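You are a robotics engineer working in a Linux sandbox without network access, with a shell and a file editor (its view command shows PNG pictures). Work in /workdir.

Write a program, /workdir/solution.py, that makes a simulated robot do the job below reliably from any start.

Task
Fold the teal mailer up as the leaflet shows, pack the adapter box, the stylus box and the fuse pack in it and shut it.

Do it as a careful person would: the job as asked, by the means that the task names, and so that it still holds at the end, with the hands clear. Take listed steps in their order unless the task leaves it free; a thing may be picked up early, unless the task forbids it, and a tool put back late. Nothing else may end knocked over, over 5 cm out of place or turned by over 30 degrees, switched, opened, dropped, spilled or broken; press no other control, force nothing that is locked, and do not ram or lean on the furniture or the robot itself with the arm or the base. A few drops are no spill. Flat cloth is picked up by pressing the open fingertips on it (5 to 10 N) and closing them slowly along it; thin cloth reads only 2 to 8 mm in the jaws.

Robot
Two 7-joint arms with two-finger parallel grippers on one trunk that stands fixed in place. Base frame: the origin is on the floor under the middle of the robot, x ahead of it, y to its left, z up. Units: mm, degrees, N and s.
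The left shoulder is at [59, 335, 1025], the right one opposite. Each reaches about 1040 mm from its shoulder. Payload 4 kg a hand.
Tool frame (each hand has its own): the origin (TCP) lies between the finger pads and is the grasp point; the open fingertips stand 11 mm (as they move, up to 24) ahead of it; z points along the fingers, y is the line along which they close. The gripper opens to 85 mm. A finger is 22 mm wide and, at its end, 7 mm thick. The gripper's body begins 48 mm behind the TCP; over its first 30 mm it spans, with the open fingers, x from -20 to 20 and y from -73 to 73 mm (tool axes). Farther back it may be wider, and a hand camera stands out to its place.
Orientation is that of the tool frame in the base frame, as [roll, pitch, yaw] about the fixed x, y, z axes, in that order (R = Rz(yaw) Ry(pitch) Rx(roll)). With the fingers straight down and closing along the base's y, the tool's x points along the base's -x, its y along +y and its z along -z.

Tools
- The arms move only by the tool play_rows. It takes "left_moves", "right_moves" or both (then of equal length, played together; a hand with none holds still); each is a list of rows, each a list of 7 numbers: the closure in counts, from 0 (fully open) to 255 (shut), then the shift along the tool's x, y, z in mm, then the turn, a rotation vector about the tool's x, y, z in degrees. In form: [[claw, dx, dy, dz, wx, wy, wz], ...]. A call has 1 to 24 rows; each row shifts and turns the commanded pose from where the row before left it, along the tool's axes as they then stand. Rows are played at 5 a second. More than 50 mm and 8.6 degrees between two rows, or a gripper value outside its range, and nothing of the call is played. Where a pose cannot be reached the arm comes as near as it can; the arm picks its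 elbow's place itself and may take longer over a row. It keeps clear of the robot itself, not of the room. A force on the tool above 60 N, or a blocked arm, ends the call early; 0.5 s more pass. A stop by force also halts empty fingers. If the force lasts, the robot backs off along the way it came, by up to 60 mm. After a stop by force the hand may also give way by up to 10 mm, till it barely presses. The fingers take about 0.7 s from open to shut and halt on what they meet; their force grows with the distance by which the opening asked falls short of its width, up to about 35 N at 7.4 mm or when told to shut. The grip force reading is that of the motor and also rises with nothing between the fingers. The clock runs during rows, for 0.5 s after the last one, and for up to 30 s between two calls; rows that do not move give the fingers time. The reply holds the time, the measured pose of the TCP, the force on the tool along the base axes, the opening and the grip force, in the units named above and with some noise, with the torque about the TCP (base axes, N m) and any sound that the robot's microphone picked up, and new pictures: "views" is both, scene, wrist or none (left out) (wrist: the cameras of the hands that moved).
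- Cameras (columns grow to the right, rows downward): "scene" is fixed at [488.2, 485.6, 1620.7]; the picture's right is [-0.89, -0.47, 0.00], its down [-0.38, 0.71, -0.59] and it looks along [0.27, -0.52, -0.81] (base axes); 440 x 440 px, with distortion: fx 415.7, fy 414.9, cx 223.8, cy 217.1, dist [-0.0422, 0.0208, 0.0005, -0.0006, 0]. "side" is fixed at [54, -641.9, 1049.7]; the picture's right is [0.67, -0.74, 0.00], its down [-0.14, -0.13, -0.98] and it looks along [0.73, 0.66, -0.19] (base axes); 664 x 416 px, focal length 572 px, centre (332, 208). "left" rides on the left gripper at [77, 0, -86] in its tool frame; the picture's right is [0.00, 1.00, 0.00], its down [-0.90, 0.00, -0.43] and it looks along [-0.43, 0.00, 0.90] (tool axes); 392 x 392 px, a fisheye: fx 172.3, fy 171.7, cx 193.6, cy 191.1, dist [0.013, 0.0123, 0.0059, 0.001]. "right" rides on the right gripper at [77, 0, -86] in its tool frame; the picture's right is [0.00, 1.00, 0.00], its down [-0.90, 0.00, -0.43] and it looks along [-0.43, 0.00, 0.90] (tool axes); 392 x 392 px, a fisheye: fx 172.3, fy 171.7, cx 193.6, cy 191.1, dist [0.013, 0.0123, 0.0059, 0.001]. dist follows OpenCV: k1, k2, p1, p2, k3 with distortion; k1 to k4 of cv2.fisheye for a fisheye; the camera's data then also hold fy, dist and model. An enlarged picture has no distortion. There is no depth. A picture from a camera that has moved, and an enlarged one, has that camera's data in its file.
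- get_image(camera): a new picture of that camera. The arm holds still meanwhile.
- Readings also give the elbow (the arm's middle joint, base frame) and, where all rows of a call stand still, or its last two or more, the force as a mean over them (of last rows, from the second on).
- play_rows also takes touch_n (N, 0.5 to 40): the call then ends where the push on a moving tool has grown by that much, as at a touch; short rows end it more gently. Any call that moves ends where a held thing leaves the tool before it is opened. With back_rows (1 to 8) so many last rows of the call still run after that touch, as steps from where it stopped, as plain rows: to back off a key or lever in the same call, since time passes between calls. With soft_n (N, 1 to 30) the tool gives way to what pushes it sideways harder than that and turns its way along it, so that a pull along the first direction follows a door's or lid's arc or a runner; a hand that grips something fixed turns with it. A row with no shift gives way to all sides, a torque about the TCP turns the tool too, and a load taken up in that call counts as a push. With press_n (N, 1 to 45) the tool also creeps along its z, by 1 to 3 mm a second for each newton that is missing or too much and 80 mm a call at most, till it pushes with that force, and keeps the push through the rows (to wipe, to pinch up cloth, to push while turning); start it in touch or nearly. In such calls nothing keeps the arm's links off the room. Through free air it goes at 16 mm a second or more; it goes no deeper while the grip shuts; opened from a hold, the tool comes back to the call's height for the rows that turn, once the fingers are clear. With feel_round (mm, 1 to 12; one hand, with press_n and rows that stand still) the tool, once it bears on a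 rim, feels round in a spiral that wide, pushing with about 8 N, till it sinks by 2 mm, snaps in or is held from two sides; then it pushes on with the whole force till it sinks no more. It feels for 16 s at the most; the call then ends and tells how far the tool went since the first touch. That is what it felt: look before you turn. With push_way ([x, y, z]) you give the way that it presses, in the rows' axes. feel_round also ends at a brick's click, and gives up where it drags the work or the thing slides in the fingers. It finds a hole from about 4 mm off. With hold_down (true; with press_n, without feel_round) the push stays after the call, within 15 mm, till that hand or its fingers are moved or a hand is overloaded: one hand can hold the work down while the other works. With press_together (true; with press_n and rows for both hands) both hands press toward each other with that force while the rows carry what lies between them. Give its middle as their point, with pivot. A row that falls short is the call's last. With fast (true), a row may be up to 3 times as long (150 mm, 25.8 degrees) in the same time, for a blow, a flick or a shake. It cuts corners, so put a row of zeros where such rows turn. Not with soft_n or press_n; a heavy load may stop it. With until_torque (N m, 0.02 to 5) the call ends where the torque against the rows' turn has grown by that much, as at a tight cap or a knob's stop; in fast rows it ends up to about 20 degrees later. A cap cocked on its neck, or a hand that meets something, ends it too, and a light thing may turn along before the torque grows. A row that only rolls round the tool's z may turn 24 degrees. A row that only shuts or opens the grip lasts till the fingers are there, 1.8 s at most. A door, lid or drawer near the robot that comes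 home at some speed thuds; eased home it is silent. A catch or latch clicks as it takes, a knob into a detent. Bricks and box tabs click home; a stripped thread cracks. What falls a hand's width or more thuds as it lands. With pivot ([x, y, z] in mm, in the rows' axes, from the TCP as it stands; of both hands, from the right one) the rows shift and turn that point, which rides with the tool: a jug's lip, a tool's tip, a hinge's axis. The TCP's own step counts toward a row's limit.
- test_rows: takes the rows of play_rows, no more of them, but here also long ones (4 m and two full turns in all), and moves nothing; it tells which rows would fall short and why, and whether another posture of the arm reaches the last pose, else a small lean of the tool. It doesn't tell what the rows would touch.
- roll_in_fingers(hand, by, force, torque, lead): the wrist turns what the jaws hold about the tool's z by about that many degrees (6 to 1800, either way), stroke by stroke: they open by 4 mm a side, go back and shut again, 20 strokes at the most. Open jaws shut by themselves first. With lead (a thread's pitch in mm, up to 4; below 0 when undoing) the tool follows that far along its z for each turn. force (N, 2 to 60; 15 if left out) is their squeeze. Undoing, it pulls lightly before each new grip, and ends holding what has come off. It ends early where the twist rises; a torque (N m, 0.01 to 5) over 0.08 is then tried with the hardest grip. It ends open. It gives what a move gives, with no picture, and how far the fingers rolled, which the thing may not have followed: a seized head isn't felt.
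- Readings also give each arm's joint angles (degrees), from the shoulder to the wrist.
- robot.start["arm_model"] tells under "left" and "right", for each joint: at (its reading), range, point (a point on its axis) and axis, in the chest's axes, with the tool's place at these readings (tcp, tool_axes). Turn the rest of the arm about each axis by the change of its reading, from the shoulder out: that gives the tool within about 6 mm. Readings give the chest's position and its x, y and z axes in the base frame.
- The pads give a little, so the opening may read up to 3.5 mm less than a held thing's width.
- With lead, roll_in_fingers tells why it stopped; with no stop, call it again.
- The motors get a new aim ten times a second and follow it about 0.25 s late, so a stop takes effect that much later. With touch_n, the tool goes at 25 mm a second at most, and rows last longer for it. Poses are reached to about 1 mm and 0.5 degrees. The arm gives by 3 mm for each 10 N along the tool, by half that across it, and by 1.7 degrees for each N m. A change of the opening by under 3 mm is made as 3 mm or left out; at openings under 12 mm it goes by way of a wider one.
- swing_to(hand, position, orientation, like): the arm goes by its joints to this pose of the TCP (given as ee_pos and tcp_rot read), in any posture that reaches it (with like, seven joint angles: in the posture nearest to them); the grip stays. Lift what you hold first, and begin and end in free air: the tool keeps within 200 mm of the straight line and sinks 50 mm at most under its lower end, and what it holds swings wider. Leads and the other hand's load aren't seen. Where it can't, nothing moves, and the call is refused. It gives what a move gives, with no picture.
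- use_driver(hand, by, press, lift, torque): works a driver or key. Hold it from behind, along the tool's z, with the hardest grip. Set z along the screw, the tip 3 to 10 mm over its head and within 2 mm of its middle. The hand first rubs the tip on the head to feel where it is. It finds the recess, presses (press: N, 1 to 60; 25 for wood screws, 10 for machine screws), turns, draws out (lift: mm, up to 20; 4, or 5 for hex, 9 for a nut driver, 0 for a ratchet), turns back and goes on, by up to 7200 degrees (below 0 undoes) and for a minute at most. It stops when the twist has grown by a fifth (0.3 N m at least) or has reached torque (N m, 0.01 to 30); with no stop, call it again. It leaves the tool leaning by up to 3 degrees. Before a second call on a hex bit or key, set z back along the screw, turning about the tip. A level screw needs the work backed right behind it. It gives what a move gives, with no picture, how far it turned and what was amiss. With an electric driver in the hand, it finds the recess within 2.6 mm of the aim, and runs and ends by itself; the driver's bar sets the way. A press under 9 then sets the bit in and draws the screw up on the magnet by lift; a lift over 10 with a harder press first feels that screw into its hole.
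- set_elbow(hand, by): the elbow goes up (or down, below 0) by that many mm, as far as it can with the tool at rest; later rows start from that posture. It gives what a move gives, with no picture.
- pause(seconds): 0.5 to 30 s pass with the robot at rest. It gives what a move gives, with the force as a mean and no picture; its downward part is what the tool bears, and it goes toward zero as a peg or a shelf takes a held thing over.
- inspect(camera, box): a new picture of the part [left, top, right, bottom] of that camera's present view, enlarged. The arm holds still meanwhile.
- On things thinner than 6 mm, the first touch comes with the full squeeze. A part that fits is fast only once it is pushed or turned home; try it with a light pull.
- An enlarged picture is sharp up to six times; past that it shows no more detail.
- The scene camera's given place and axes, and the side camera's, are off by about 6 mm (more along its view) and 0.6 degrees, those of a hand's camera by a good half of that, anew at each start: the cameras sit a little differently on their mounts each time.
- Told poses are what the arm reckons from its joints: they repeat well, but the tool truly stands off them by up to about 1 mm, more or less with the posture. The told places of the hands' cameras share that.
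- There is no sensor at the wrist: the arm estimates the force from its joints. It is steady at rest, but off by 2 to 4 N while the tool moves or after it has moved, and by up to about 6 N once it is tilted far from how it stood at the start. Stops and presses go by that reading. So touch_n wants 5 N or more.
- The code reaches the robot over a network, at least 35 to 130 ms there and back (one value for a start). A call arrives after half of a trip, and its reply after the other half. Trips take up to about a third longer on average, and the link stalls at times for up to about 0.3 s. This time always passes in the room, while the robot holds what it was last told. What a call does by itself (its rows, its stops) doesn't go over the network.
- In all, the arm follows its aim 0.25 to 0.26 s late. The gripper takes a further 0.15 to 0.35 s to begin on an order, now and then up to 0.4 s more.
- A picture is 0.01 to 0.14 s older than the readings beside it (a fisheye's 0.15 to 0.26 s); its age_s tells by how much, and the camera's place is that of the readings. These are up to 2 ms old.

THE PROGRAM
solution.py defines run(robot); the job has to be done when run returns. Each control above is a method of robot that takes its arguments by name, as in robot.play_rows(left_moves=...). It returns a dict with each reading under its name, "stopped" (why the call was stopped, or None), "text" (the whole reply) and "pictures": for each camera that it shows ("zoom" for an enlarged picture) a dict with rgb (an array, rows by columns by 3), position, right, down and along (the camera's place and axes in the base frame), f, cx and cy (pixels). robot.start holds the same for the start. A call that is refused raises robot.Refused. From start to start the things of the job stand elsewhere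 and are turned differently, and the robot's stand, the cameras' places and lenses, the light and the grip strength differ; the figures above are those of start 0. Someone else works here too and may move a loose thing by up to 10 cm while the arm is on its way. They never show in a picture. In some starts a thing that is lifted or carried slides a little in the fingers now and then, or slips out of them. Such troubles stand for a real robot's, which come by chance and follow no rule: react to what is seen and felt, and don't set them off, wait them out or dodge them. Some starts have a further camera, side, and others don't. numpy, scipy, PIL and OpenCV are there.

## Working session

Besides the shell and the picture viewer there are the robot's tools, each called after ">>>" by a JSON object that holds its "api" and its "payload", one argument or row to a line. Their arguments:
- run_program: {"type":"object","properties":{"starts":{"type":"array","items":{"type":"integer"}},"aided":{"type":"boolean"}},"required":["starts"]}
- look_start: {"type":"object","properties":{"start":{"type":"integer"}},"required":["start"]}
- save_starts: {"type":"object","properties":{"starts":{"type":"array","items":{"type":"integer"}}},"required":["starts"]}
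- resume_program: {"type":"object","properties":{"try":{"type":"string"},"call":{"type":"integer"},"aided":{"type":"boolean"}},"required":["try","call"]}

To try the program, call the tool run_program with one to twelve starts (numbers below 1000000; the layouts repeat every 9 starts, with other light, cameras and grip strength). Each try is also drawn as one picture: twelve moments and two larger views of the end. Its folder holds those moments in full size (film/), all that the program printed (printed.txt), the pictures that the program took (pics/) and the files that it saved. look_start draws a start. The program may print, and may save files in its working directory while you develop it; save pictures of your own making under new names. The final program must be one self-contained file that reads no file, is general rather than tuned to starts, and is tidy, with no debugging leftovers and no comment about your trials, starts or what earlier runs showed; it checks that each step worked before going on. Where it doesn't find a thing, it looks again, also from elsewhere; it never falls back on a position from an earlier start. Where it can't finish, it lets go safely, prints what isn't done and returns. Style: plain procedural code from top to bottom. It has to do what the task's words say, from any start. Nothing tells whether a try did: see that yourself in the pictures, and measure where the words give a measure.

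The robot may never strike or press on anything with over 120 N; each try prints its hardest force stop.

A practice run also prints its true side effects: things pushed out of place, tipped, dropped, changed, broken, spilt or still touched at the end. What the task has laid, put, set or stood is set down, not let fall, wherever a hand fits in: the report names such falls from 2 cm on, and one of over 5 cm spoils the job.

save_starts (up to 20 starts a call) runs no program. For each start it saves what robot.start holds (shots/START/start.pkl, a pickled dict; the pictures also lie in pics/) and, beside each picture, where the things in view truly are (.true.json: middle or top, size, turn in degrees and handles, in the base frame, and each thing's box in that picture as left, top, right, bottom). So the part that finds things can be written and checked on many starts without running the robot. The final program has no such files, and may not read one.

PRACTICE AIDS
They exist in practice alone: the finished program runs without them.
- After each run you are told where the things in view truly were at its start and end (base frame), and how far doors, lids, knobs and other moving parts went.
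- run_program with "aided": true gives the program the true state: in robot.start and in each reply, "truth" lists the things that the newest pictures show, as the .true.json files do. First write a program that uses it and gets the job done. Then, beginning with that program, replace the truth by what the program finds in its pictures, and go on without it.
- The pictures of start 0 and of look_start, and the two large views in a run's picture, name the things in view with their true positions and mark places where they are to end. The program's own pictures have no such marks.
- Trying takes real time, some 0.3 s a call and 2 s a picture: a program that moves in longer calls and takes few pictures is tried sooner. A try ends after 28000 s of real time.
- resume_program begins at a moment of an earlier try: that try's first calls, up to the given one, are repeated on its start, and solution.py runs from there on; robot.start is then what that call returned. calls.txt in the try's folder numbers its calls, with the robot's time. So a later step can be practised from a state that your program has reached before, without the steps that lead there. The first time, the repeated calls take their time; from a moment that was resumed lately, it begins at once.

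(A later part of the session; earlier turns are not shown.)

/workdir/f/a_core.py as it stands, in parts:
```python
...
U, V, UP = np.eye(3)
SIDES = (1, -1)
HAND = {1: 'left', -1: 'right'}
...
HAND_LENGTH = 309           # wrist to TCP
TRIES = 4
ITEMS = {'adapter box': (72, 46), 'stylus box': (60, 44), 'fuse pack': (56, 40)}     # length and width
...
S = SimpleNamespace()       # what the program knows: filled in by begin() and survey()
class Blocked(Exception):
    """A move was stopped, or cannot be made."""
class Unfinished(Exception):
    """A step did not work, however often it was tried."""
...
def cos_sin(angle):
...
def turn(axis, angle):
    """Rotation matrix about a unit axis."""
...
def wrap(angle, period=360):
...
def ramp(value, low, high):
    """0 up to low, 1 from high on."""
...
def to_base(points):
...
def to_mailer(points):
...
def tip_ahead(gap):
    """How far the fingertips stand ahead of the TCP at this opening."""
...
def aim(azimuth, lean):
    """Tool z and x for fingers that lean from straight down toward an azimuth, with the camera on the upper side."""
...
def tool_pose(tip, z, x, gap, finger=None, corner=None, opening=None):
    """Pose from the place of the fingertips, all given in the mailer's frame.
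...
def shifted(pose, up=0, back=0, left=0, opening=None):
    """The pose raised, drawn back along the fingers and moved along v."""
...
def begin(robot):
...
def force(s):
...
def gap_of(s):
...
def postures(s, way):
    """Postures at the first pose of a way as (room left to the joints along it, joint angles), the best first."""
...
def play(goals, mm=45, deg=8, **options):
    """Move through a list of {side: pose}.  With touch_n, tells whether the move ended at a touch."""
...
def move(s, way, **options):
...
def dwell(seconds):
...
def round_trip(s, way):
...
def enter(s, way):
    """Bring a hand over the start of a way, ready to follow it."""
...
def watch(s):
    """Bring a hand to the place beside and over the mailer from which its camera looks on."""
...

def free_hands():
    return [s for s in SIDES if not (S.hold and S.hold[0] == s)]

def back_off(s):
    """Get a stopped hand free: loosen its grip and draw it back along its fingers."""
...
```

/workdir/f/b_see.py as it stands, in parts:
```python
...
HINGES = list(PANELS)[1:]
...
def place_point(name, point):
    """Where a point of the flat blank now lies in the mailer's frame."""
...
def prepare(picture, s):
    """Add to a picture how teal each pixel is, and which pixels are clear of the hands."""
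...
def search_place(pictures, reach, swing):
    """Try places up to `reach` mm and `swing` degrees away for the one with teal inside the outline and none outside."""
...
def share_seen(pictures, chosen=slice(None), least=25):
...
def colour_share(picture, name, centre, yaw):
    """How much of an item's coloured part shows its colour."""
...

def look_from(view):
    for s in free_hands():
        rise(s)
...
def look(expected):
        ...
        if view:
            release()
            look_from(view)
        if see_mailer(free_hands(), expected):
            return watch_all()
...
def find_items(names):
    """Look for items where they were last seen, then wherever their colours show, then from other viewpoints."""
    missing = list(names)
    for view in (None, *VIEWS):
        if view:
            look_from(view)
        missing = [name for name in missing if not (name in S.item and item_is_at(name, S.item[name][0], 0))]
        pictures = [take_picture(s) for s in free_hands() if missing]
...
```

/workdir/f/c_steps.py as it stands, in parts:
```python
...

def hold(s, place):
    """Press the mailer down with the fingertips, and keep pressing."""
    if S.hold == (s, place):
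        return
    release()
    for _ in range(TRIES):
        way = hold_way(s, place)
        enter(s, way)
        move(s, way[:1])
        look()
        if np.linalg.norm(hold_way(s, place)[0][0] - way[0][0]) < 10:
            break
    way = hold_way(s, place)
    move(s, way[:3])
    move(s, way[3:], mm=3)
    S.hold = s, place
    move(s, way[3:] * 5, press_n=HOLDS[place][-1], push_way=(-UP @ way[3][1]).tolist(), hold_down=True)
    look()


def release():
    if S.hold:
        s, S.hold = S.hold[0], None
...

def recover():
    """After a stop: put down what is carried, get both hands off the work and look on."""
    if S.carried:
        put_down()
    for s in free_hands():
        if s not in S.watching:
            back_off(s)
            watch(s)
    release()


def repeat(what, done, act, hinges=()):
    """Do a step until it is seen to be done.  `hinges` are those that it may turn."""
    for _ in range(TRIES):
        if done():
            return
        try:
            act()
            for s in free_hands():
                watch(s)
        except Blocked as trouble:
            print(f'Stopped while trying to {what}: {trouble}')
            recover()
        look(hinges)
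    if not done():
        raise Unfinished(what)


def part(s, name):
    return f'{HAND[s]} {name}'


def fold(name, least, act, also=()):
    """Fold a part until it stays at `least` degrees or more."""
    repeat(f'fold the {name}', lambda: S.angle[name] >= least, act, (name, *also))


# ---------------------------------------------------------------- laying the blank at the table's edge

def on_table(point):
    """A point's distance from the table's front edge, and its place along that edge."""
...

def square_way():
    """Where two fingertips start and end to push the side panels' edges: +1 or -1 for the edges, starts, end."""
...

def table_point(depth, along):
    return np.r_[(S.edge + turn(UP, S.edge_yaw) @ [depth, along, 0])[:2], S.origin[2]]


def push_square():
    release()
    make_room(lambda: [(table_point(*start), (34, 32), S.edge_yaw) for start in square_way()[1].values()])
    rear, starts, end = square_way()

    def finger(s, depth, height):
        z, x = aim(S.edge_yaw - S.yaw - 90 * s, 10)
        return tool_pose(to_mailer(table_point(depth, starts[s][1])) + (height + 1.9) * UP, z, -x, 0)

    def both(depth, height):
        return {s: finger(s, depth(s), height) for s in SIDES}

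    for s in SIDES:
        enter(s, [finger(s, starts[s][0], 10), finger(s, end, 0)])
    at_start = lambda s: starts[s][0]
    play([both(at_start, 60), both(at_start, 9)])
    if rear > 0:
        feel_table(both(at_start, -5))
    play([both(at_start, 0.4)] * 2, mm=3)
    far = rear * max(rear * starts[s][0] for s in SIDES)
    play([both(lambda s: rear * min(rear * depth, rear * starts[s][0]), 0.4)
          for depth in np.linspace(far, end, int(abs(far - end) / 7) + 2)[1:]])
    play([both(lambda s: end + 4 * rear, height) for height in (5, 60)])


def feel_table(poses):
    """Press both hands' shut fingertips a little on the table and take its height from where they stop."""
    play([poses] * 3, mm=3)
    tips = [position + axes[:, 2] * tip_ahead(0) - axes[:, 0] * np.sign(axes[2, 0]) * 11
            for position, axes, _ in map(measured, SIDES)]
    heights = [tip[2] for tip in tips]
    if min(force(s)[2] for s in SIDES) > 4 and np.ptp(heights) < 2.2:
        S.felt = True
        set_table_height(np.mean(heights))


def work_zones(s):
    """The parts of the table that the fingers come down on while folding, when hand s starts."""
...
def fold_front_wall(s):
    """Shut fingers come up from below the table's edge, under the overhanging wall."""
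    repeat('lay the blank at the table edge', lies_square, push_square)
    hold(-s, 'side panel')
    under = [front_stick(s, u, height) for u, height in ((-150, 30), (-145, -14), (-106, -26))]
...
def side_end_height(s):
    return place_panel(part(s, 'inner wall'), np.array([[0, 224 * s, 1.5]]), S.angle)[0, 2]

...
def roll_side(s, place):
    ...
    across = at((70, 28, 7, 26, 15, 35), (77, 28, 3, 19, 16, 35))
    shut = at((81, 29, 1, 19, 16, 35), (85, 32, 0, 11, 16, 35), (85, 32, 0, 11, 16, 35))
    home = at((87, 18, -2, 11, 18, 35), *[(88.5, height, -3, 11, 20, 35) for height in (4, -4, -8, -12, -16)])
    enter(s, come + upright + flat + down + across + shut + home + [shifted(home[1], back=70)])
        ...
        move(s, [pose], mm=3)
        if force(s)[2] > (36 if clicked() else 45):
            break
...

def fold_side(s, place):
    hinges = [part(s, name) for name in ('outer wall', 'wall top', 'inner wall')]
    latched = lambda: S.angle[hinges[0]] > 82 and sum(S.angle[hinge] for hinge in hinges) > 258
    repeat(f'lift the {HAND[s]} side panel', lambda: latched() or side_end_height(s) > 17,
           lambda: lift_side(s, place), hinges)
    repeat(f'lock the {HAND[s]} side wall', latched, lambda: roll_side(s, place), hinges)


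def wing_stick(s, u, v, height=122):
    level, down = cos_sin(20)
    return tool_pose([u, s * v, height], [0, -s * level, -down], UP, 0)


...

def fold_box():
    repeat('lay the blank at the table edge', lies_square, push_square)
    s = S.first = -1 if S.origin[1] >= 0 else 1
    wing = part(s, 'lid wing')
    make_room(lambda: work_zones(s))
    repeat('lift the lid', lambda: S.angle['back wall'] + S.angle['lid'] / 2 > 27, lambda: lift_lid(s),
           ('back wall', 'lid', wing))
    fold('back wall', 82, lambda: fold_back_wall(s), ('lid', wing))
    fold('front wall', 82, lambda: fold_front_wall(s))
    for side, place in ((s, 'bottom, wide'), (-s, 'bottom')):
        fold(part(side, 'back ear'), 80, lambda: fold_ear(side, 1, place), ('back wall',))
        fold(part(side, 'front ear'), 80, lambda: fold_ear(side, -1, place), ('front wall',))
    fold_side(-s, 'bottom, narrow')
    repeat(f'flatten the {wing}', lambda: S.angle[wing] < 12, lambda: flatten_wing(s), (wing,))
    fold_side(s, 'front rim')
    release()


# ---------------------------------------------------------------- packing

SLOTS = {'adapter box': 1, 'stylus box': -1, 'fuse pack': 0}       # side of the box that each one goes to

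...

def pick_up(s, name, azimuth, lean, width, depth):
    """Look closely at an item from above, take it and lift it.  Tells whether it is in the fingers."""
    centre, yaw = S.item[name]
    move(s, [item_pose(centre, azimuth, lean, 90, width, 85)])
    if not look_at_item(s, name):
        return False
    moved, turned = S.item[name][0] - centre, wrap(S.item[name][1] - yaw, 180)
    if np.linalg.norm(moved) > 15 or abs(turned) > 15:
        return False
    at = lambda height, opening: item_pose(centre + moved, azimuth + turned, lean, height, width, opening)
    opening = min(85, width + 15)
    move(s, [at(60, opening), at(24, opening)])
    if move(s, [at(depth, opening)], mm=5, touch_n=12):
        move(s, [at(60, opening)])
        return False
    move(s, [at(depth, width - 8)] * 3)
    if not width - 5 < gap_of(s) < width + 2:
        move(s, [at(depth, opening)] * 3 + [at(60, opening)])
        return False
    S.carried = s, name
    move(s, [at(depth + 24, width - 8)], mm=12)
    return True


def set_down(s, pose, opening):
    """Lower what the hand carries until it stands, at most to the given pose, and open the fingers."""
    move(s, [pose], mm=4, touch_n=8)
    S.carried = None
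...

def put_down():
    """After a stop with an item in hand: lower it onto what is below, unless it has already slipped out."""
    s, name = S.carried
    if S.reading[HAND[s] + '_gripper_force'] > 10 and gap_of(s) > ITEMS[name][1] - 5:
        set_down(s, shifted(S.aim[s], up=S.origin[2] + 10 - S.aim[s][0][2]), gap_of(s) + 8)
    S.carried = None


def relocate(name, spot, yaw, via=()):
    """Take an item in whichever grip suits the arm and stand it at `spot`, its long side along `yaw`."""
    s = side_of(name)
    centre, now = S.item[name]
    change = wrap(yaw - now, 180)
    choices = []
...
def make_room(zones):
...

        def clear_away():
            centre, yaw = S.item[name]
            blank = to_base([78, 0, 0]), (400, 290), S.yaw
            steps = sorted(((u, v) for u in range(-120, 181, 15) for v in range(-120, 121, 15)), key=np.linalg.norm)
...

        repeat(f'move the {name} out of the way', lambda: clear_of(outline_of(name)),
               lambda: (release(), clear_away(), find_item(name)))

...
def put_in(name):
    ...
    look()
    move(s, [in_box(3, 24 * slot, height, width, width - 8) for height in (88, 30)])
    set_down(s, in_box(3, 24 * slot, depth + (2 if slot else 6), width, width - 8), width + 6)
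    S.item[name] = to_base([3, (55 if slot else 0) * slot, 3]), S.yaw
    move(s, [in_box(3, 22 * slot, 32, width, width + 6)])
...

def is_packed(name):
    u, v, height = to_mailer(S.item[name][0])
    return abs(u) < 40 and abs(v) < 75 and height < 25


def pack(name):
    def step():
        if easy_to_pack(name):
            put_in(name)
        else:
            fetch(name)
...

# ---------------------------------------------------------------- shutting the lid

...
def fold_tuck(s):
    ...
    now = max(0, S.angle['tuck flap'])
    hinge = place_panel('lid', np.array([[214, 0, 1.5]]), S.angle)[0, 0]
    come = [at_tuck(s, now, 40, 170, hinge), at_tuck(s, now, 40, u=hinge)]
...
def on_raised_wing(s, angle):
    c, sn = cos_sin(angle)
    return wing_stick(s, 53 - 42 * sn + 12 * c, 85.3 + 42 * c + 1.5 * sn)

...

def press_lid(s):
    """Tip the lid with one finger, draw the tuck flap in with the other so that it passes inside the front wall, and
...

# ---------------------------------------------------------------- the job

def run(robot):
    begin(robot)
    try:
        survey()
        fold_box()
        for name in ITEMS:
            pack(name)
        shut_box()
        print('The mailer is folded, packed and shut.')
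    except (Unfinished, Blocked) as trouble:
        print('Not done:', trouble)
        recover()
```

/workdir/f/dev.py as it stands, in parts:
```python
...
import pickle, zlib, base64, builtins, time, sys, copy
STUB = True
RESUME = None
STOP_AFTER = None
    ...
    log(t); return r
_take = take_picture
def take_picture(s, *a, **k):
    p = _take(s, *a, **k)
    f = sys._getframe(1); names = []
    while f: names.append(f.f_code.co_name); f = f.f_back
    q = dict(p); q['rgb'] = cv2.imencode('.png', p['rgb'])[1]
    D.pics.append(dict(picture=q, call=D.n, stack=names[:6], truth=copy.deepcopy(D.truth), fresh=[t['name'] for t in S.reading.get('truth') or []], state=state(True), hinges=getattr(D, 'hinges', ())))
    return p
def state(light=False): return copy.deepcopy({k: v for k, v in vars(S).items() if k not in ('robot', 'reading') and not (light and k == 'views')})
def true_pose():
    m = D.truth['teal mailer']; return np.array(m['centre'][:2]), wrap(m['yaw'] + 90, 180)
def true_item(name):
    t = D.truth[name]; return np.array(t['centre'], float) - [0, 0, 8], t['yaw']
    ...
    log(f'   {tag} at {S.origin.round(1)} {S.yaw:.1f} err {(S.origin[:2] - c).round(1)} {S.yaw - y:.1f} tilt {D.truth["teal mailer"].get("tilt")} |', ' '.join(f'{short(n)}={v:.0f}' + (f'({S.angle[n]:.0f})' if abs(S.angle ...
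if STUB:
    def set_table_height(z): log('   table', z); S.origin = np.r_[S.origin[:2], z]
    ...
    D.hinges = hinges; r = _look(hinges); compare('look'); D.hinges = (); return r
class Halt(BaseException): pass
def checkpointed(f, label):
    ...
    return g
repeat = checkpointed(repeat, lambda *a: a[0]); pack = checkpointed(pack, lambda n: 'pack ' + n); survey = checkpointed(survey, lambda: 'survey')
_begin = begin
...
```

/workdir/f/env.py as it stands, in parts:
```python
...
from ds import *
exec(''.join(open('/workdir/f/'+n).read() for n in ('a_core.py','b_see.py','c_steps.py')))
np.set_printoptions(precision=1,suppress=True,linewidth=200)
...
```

```bash
cd /workdir/f; python3 - <<'EOF'
c=open('c_steps.py').read()
def rep(old,new,count=1):
    global c
    assert c.count(old)>=1,old
    assert count!=1 or c.count(old)==1,(c.count(old),old)
    c=c.replace(old,new)
def between(start,end,new):
    global c
    i=c.index(start); j=c.index(end,i)
    c=c[:i]+new+c[j:]
between("def hold(s, place):","def release():",'''def hold(s, place):
    """Press the mailer down with the fingertips, and keep pressing."""
    if S.hold == (s, place):
        return
    for _ in range(TRIES):
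        release()
        way = hold_way(s, place)
        enter(s, way)
        move(s, way[:1])
        if glance() > 10:
            continue
        way = hold_way(s, place)
        move(s, way[:3])
        move(s, way[3:], mm=3)
        S.hold = s, place
        move(s, way[3:] * 5, press_n=HOLDS[place][-1], push_way=(-UP @ way[3][1]).tolist(), hold_down=True)
        if glance() < 10:
            return
    raise Blocked('the mailer does not lie still')


''')
between("def free_hands():","# ---------------------------------------------------------------- laying",'''def recover():
    """After a stop: put down what is carried and get both hands off the work."""
    for _ in range(TRIES):
        try:
            if S.carried:
                put_down()
            for s in set(free_hands()) - S.watching:
                back_off(s)
                watch(s)
            return release()
        except Blocked as trouble:
            print('Stopped while backing off:', trouble)


def repeat(what, done, act, expected=None, items=(), nearly=lambda: False):
    """Do a step until it is seen to be done, or nearly so after a second try.  It should leave hinges at the `expected`
    angles, and may move `items`."""
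    for tried in range(TRIES + 1):
        if done() or tried > 1 and nearly():
            return
        if tried == TRIES:
            raise Unfinished(what)
        try:
            act()
            watch_all()
        except Blocked as trouble:
            print(f'Stopped while trying to {what}: {trouble}')
            recover()
        look(expected or {})
        find_items(items)


def part(s, name):
    return f'{HAND[s]} {name}'


def fold(name, angle, least, act, also=None):
    """Fold a part, which should then stay at about `angle` and must stay at `least`; `also` tells what else it turns."""
    repeat(f'fold the {name}', lambda: S.angle[name] >= least, act, {name: angle, **(also or {})},
           nearly=lambda: S.angle[name] >= least - 6)


''')
between("def square_way():","def work_zones(s):",'''def table_point(depth, along):
    return np.r_[(S.edge + turn(UP, S.edge_yaw) @ [depth, along, 0])[:2], S.origin[2]]


def landing(start):
    return table_point(*start), (34, 32), S.edge_yaw


def square_way():
    """How two fingertips push the side panels' edges: +1 for the rear edges or -1 for the front ones, where each starts
    (clear of the items if it can) and how far from the table's edge both end."""
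    c, sn = cos_sin(S.yaw - S.edge_yaw)
    depth, drift = on_table(S.origin)[0], 96 * abs(sn) + 4       # turning it also shifts it by `drift`
    rear = 1 if depth - drift > 68 else -1
    goal = min(np.clip(590 - S.edge[0], 72, 95), depth - drift) if rear > 0 else max(106, depth + drift)
    end = goal + rear * 55.4
    middle, along = on_table(to_base([48.4 * rear, 0, 0]))

    def start_at(aside):
        clear = middle - aside * sn / c + rear * (16 + 11 * abs(sn / c))
        return rear * max(rear * clear, rear * end + 6), along + aside

    def crowded(start):
        return any(overlap(landing(start), outline_of(name)) for name in ITEMS)

    return rear, {s: min((start_at(s * aside) for aside in (182, 165, 195)), key=crowded) for s in SIDES}, end


def push_square():
    release()
    make_room(lambda: [landing(start) for start in square_way()[1].values()])
    rear, starts, end = square_way()
    far = rear * max(rear * depth for depth, _ in starts.values())

    def finger(s, depth, height):
        z, x = aim(S.edge_yaw - S.yaw - 90 * s, 10)
        point = table_point(rear * min(rear * depth, rear * starts[s][0]), starts[s][1])
        return tool_pose(to_mailer(point) + (height + 1.9) * UP, z, -x, 0)

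    def both(depth, height):
        return {s: finger(s, depth, height) for s in SIDES}

    for s in SIDES:
        enter(s, [finger(s, far, 10), finger(s, end, 0)])
    play([both(far, 60), both(far, 26)])
    if glance(SIDES) > 8 or play([both(far, 8)], mm=5, touch_n=12):
        return
    if rear > 0:
        feel_table([both(far, height) for height in (-3, -5, -7, -9)])
    play([both(far, 0.4)] * 2, mm=3)
    play([both(depth, 0.4) for depth in np.linspace(far, end, int(abs(far - end) / 7) + 2)[1:]])
    play([both(end + 4 * rear, height) for height in (5, 60)])


def feel_table(goals):
    """Lower both hands' shut fingertips until they press a little, and take the table's height from where they stop."""
    for goal in goals:
        play([goal] * 3, mm=3)
        if min(force(s)[2] for s in SIDES) > 6:
            break
    heights = [position[2] + axes[2, 2] * tip_ahead(0) - abs(axes[2, 0]) * 11 for position, axes, _ in map(measured, SIDES)]
    if min(force(s)[2] for s in SIDES) > 4 and np.ptp(heights) < 2.4:
        S.felt = True
        set_table_height(np.mean(heights))


def lay_square():
    repeat('lay the blank at the edge of the table', lies_square, push_square, items=ITEMS)


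''')
rep("""    release()
    look()
    hold(-s, 'side panel')""","""    release()
    glance()
    hold(-s, 'side panel')""")
rep("""    repeat('lay the blank at the table edge', lies_square, push_square)
    hold(-s, 'side panel')""","""    lay_square()
    hold(-s, 'side panel')""")
rep("place_panel(part(s, 'inner wall'), np.array([[0, 224 * s, 1.5]]), S.angle)[0, 2]","place_point(part(s, 'inner wall'), [0, 224 * s, 1.5])[2]")
rep("place_panel('lid', np.array([[214, 0, 1.5]]), S.angle)[0, 0]","place_point('lid', [214, 0, 1.5])[0]")
rep("""    shut = at((81, 29, 1, 19, 16, 35), (85, 32, 0, 11, 16, 35), (85, 32, 0, 11, 16, 35))
    home = at((87, 18, -2, 11, 18, 35), *[(88.5, height, -3, 11, 20, 35) for height in (4, -4, -8, -12, -16)])""",
"""    shut = at((81, 29, 1, 19, 16, 35), (86, 32, 0, 9, 16, 35), (86, 32, 0, 9, 16, 35))
    home = at((88, 18, -2, 9, 18, 35), *[(89.5, height, -3, 9, 20, 35) for height in (4, -4, -8, -12, -16)])""")
rep("(36 if clicked() else 45)","(26 if clicked() else 36)")
between("def fold_side(s, place):","def wing_stick(",'''def fold_side(s, place):
    outer, top, inner = (part(s, name) for name in ('outer wall', 'wall top', 'inner wall'))
    locked = {outer: 89.7, top: 93, inner: 86.3, part(s, 'back ear'): 89.3, part(s, 'front ear'): 89.3}
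    stands = lambda: S.angle[outer] > 80 and S.angle[top] + S.angle[inner] > 160
    repeat(f'lift the {HAND[s]} side panel', lambda: side_end_height(s) > 17, lambda: lift_side(s, place), {inner: 24})
    repeat(f'lock the {HAND[s]} side wall', lambda: stands() and clicked(), lambda: roll_side(s, place),
           {'front wall': 89, 'back wall': 88, outer: 90, top: 93, inner: 86}, nearly=stands)
    S.angle.update(locked)
    S.locked.update(locked)


''')
between("def fold_box():","# ---------------------------------------------------------------- packing",'''def fold_box():
    lay_square()
    s = S.first = -1 if S.origin[1] >= 0 else 1
    wing = part(s, 'lid wing')
    make_room(lambda: work_zones(s))
    repeat('lift the lid', lambda: S.angle['back wall'] + S.angle['lid'] / 2 > 26, lambda: lift_lid(s),
           {'back wall': 32, wing: 28})
    fold('back wall', 86, 82, lambda: fold_back_wall(s), {part(side, 'back ear'): -12 for side in SIDES})
    fold('front wall', 86, 82, lambda: fold_front_wall(s), {part(side, 'front ear'): -11 for side in SIDES})
    for side, place in ((s, 'bottom, wide'), (-s, 'bottom')):
        fold(part(side, 'back ear'), 88, 80, lambda: fold_ear(side, 1, place), {'back wall': 86})
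        fold(part(side, 'front ear'), 88, 80, lambda: fold_ear(side, -1, place), {'front wall': 86})
    fold_side(-s, 'bottom, narrow')
    repeat(f'flatten the {wing}', lambda: S.angle[wing] < 12, lambda: flatten_wing(s), {wing: -3})
    fold_side(s, 'front rim')
    S.angle.update({'front wall': 89.6, 'back wall': 89.4})
    S.locked.update(('front wall', 'back wall'))
    release()


''')
between("def pick_up(","def set_down(",'''def pick_up(s, name, azimuth, lean, width, depth):
    """Look closely at an item from above, take it and lift it.  Tells whether it is in the fingers."""
    centre, yaw = S.item[name]
    move(s, [item_pose(centre, azimuth, lean, 90, width, 85)])
    if not see_item(s, name, centre, 0):
        return False
    moved, turned = S.item[name][0] - centre, wrap(S.item[name][1] - yaw, 180)
    if np.linalg.norm(moved) > 15 or abs(turned) > 15:
        return False
    at = lambda height, opening: item_pose(centre + moved, azimuth + turned, lean, height, width, opening)
    opening = min(85, width + 18)
    move(s, [at(60, opening), at(24, opening)])
    if move(s, [at(depth, opening)], mm=5, touch_n=12):
        if S.aim[s][0][2] > at(depth + 7, opening)[0][2]:      # a finger has met the item, not the table
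            move(s, [at(60, opening)])
            return False
        depth += 3
    move(s, [at(depth, width - 8)] * 3)
    if not width - 5 < gap_of(s) < width + 2:
        move(s, [at(depth, opening)] * 3 + [at(60, opening)])
        return False
    S.carried = s, name
    move(s, [at(depth + 24, width - 8)], mm=12)
    return True


''')
between("def put_down():","def relocate(",'''def put_down():
    """After a stop with an item in hand: stand it on the table beside the box, unless it has already slipped out."""
    s, name = S.carried
    if gap_of(s) > ITEMS[name][1] - 5:
        u, v, height = to_mailer(S.aim[s][0])
        if u < 100 and abs(v) < 160:
            raised = shifted(S.aim[s], up=max(0, 112 - height))
            move(s, [raised, shifted(raised, left=215 * s - v)])
        set_down(s, shifted(S.aim[s], up=S.origin[2] + 18 - S.aim[s][0][2]), min(85, gap_of(s) + 12))
    S.carried = None


''')
rep("""        repeat(f'move the {name} out of the way', lambda: clear_of(outline_of(name)),
               lambda: (release(), clear_away(), find_item(name)))""","""        repeat(f'move the {name} out of the way', lambda: clear_of(outline_of(name)), clear_away, items=[name])""")
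rep("""        def clear_away():
            centre, yaw = S.item[name]""","""        def clear_away():
            release()
            centre, yaw = S.item[name]""")
rep("""    look()
    move(s, [in_box(3, 24 * slot, height, width, width - 8) for height in (88, 30)])
""","""    glance()
    move(s, [in_box(3, 24 * slot, 88, width, width - 8)])
    if move(s, [in_box(3, 24 * slot, 40, width, width - 8)], mm=5, touch_n=10):
        raise Blocked(f'the {name} has met the rim')
""")
between("def is_packed(name):","# ---------------------------------------------------------------- shutting",'''def is_packed(name):
    u, v, _ = to_mailer(S.item[name][0])
    return abs(u) < 40 and abs(v) < 75


def pack(name):
    repeat(f'pack the {name}', lambda: is_packed(name), lambda: (put_in if easy_to_pack(name) else fetch)(name), items=[name])


''')
rep("""    return wing_stick(s, 53 - 42 * sn + 12 * c, 85.3 + 42 * c + 1.5 * sn)""","""    return wing_stick(s, 53 - max(0, S.angle['lid'] - 3) - 42 * sn + 12 * c, 85.3 + 42 * c + 1.5 * sn)""")
between("def press_lid(s):","# ---------------------------------------------------------------- the job",'''def lower_lid(s, home):
    """Tip the lid with one finger and draw the tuck flap in with the other, so that it passes inside the front wall."""
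    start = np.clip(S.angle['lid'] - 6, 0, 46)
    tipped = lambda angle, **options: at_lid(s, angle, 84 - angle * 18 / 52, -10 * ramp(angle, 24, 52), **options)
    come = [shifted(tipped(start, off=15), back=65), tipped(start, off=14)]
    tip = [tipped(angle) for angle in (*np.arange(start, 49, 8), 52)]
    clamp = [tipped(52, gap=60)] * 3 + [lid_clamp(s, 52, tuck) for tuck in (72, 82, 92, 102, 110, 117) for _ in range(2)]
    lower = [lid_clamp(s, angle, tuck) for angle, tuck in ((55, 117), (58, 117), (61, 116), (64, 114), (68, 110))]
    loosen = [at_lid(s, 68, 66, lean, gap) for lean, gap in ((20, 48), (16, 56), (12, 64), (10, 70))]
    enter(s, come + tip + clamp + lower + loosen + home)
    move(s, come)
    rest = force(s)
    for first in range(0, len(tip), 3):
        move(s, tip[first:first + 3])
        if np.linalg.norm(force(s) - rest) > 12:
            S.snagged = True
            move(s, [shifted(S.aim[s], back=60)])
            raise Blocked('a wing has caught on a side wall')
    move(s, clamp)
    move(s, lower)
    move(s, loosen)


def press_lid(s):
    if S.snagged:
        S.snagged = False
        for side in SIDES:
            fold_wing(side)
            watch(side)
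    hold(-s, 'side rim')
    home = [at_lid(s, angle, 70, lean, 70) for angle, lean in ((74, 0), (80, -6), (86, -8))]
    if S.angle['lid'] < 72:
        lower_lid(s, home)
    else:
        enter(s, home)
        move(s, [shifted(home[0], up=40)])
    move(s, home)
    move(s, [at_lid(s, angle, 70, -8, 70) for angle in (90, 92)], mm=2.5)
    dwell(3)
    move(s, [at_lid(s, 90, 70, -8, 70, off=60)])
    watch(s)
    release()


def shut_box():
    s, S.snagged = S.first, False
    fold('tuck flap', 69, 60, lambda: fold_tuck(s))
    for side in (s, -s):
        fold(part(side, 'lid wing'), 87, 84, lambda: fold_wing(side))
    repeat('shut the lid', lambda: S.angle['lid'] > 85, lambda: press_lid(-s), {'lid': 90, 'tuck flap': 89},
           nearly=lambda: S.angle['lid'] > 80)


''')
i=c.index("def run(robot):")
c=c[:i]+'''def run(robot):
    begin(robot)
    to_do = ['fold the mailer', *(f'pack the {name}' for name in ITEMS), 'shut the mailer']
    try:
        survey()
        fold_box()
        to_do.pop(0)
        for name in ITEMS:
            pack(name)
            to_do.pop(0)
        shut_box()
        print('The mailer is folded, packed and shut.')
    except (Unfinished, Blocked, robot.Refused) as trouble:
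        print(f'Gave up at: {trouble}.  Not done: {", ".join(to_do)}.')
        recover()
'''
open('c_steps.py','w').write(c)
a=open('a_core.py').read().replace('TRIES = 4','TRIES = 6'); open('a_core.py','w').write(a)
b=open('b_see.py').read()
b=b.replace("""    missing = list(names)
    for view in (None, *VIEWS):
        if view:
            look_from(view)
        missing = [name""","""    missing = list(names)
    for view in (None, *VIEWS):
        if view:
            look_from(view)
        missing = [name""")
open('b_see.py','w').write(b)

d=open('dev.py').read()
i=d.index("_take = take_picture"); j=d.index("def state(")
d=d[:i]+'''_take = take_picture
def take_picture(s, *a, **k):
    p = _take(s, *a, **k)
    f = sys._getframe(1); names = []
    while f:
        if f.f_code.co_name[0] != '<' and f.f_code.co_name != 'g': names.append(f.f_code.co_name)
        f = f.f_back
    q = {k: v for k, v in p.items() if k not in ('smooth', 'teal', 'hue', 'clear')}; q['rgb'] = cv2.imencode('.png', p['rgb'])[1]
    D.pics.append(dict(picture=q, call=D.n, stack=names[:8], truth=copy.deepcopy(D.truth), fresh=[t['name'] for t in S.reading.get('truth') or []], state=state(True), hinges=getattr(D, 'hinges', ()),
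                       reading={k: v for k, v in S.reading.items() if k not in ('pictures', 'truth', 'text', 'arm_model')}))
    return p
'''+d[j:]
i=d.index("if STUB:"); j=d.index("class Halt")
d=d[:i]+'''_track = track
def track(pictures, expected):
    t = time.process_time(); q = _track(pictures, expected); log(f'   track {q:.2f} pic {len(D.pics) - 1} cpu {time.process_time() - t:.1f}'); return q
_see = see_mailer
def see_mailer(sides, expected):
    D.hinges = expected; r = _see(sides, expected); compare('look' if r else 'LOST'); D.hinges = (); return r
_cal = calibrate
def calibrate(pictures):
    r = _cal(pictures); compare(f'calibrate {share_seen(pictures):.2f}'); return r
_edge = find_table_edge
def find_table_edge(pictures):
    r = _edge(pictures); log('   edge', r, S.edge, S.edge_yaw); return r
_height = set_table_height
def set_table_height(z):
    log(f'   table {S.origin[2]:.1f} -> {z:.1f}'); _height(z)
_fit_item = fit_item
def fit_item(picture, name, centre, reach, yaws):
    r = _fit_item(picture, name, centre, reach, yaws); t = ''
    if name in D.truth:
        c, y = true_item(name); t = f'err {(r[1] - c).round(1)} {wrap(r[2] - y, 180):.1f} tilt {D.truth[name].get("tilt")}'
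    log(f'   item {name} pic {len(D.pics) - 1} at {I(to_mailer(r[1]))} {wrap(r[2] - S.yaw, 180):.0f} score {r[0]:.2f} col {colour_share(picture, name, r[1], r[2]):.2f}', t); return r
'''+d[j:]
d=d.replace("STUB = True\n","")
d=d.replace("repeat = checkpointed(repeat, lambda *a: a[0]); pack = checkpointed(pack, lambda n: 'pack ' + n); survey","repeat = checkpointed(repeat, lambda *a: a[0]); survey")
d=d.replace("vars(S).items() if k not in ('robot', 'reading') and not (light and k == 'views')","vars(S).items() if k not in ('robot', 'reading')")
open('dev.py','w').write(d)
e=open('env.py').read()
e+='''
def pic_of(d,i,state=True):
    p=d['pics'][i]
    if state: vars(S).update(__import__('copy').deepcopy(p['state']))
    S.robot=SimpleNamespace(start=d['start']); S.reading=p['reading']; S.aim=p['state']['aim']
    return prepare(p['picture'],p['picture']['side'])
'''
open('env.py','w').write(e)
EOF
cat > x_survey.py <<'EOF'

# survey experiment: extra pictures of the true item places from every viewpoint, and hovers
def fold_box():
    for view in (None, *VIEWS):
        if view: look_from(view)
        for s in SIDES: take_picture(s)
        for name in ITEMS:
            c, y = true_item(name); s = 1 if c[1] > S.origin[1] else -1
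            see_item(s, name, np.r_[c[:2] + [9, -8], S.origin[2]], 0)
    watch_all()
    for name in ITEMS:
        s = side_of(name); c, y = S.item[name]
        for az, lean in ((90 * s, 7), (120 * s, -20), (180, -25)):
            pose = item_pose(c, az, lean, 90, 46, 85)
            if postures(s, round_trip(s, [pose])):
                enter(s, [pose]); move(s, [pose]); see_item(s, name, c, 0); watch(s); break
    raise Halt
EOF
cd /workdir; f/build.py f/x_survey.py && python3 -c "
import ast,sys
exec(open('solution.py').read())
print('ok')"; python3 -m pyflakes solution.py 2>/dev/null | head
```

```text
81787 bytes 1813 lines
ok
```

```bash
cd /workdir; ls shots; cat > /tmp/t8.py <<'EOF'
exec(open('/workdir/f/env.py').read())
import json,os
for k in sorted(map(int,os.listdir('/workdir/shots'))):
    st=pickle.load(open(f'/workdir/shots/{k}/start.pkl','rb')); T={}
    for f in glob.glob(f'/workdir/shots/{k}/pics/*.true.json'):
        for t in json.load(open(f))['things']: T[t['name']]=t
    begin(SimpleNamespace(start=st))
    S.origin, S.yaw, S.angle = np.array(FIRST_LOOK, float), 0, dict.fromkeys(HINGES, 0)
    S.mount = {s: np.zeros(7) for s in SIDES}
    t=time.time(); pics=[prepare(st['pictures'][HAND[s]],s) for s in SIDES]
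    search_place(pics,240,44); m=T['teal mailer']
    print(k,S.origin[:2]-m['centre'][:2],round(S.yaw-wrap(m['yaw']+90,180),1),round(time.time()-t,1),st['chest position'],np.round(st['left_ee_pos']),np.round(st['right_ee_pos']))
EOF
python3 /tmp/t8.py
```

```text
0
1
10
11
12
13
14
15
16
17
2
3
4
5
6
7
8
9
0 [-1.  0.] -0.3 2.0 [-0.0, -0.1, 1024.7] [ 490.  235. 1016.] [ 506. -197.  989.]
1 [ 2. -2.] -0.3 2.2 [-0.1, -0.0, 1024.6] [ 486.  244. 1064.] [ 522. -150. 1031.]
2 [3. 1.] -0.0 2.6 [-0.0, 0.1, 1024.9] [ 431.  160. 1074.] [ 487. -240. 1052.]
3 [8. 1.] -0.0 1.7 [0.1, 0.0, 1024.7] [ 304.  580. 1079.] [ 429. -168. 1080.]
4 [-2. -2.] -0.7 2.3 [-0.0, -0.1, 1024.7] [ 491.  233. 1035.] [ 530. -122. 1027.]
5 [-7. -3.] 1.0 2.3 [-0.1, -0.1, 1024.7] [522. 150. 991.] [ 509. -189.  990.]
6 [-2.  5.] -0.3 2.4 [-0.0, 0.1, 1024.8] [ 446.  111. 1058.] [ 489. -237. 1024.]
7 [4. 4.] -0.7 1.9 [-0.1, -0.0, 1024.7] [ 513.  181. 1024.] [ 545. -230.  977.]
8 [ 3. -3.] -0.3 2.2 [-0.0, -0.2, 1025.0] [ 496.  222. 1064.] [ 430. -163. 1078.]
9 [3. 0.] -0.3 2.3 [-0.0, 0.0, 1024.9] [481. 253. 992.] [ 506. -198.  994.]
10 [ 6. -2.] 1.0 2.2 [-0.0, 0.1, 1024.8] [544. 311. 978.] [ 439. -136. 1063.]
11 [3. 1.] -0.0 2.3 [0.2, 0.1, 1024.8] [491. 232. 979.] [ 443. -122. 1042.]
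12 [4. 5.] -0.0 2.4 [0.0, -0.0, 1024.8] [ 477.  259. 1070.] [ 500. -213. 1028.]
13 [-2. -2.] -0.7 2.1 [-0.1, 0.1, 1024.7] [ 462.  287. 1039.] [ 508. -193. 1021.]
14 [1. 1.] -0.3 1.9 [-0.2, -0.1, 1024.8] [490. 234. 978.] [ 531. -278. 1014.]
15 [2. 5.] 0.7 2.0 [0.2, 0.2, 1024.7] [512. 181. 982.] [ 483. -248. 1016.]
16 [0. 4.] -0.7 2.0 [0.1, 0.0, 1024.7] [553. 294. 978.] [ 438. -140. 1071.]
17 [-1.  1.] -0.3 2.2 [-0.1, 0.1, 1024.9] [496. 221. 991.] [ 505. -200. 1026.]
```

```bash
cd /workdir; python3 - <<'EOF'
b=open('f/b_see.py').read()
b=b.replace("""def look_from(view):
    for s in free_hands():""","""def look_from(view):
    for s in sorted(free_hands(), key=lambda s: -s * S.origin[1]):""")
open('f/b_see.py','w').write(b)
EOF
f/build.py f/x_survey.py
```

```text
81827 bytes 1813 lines
```

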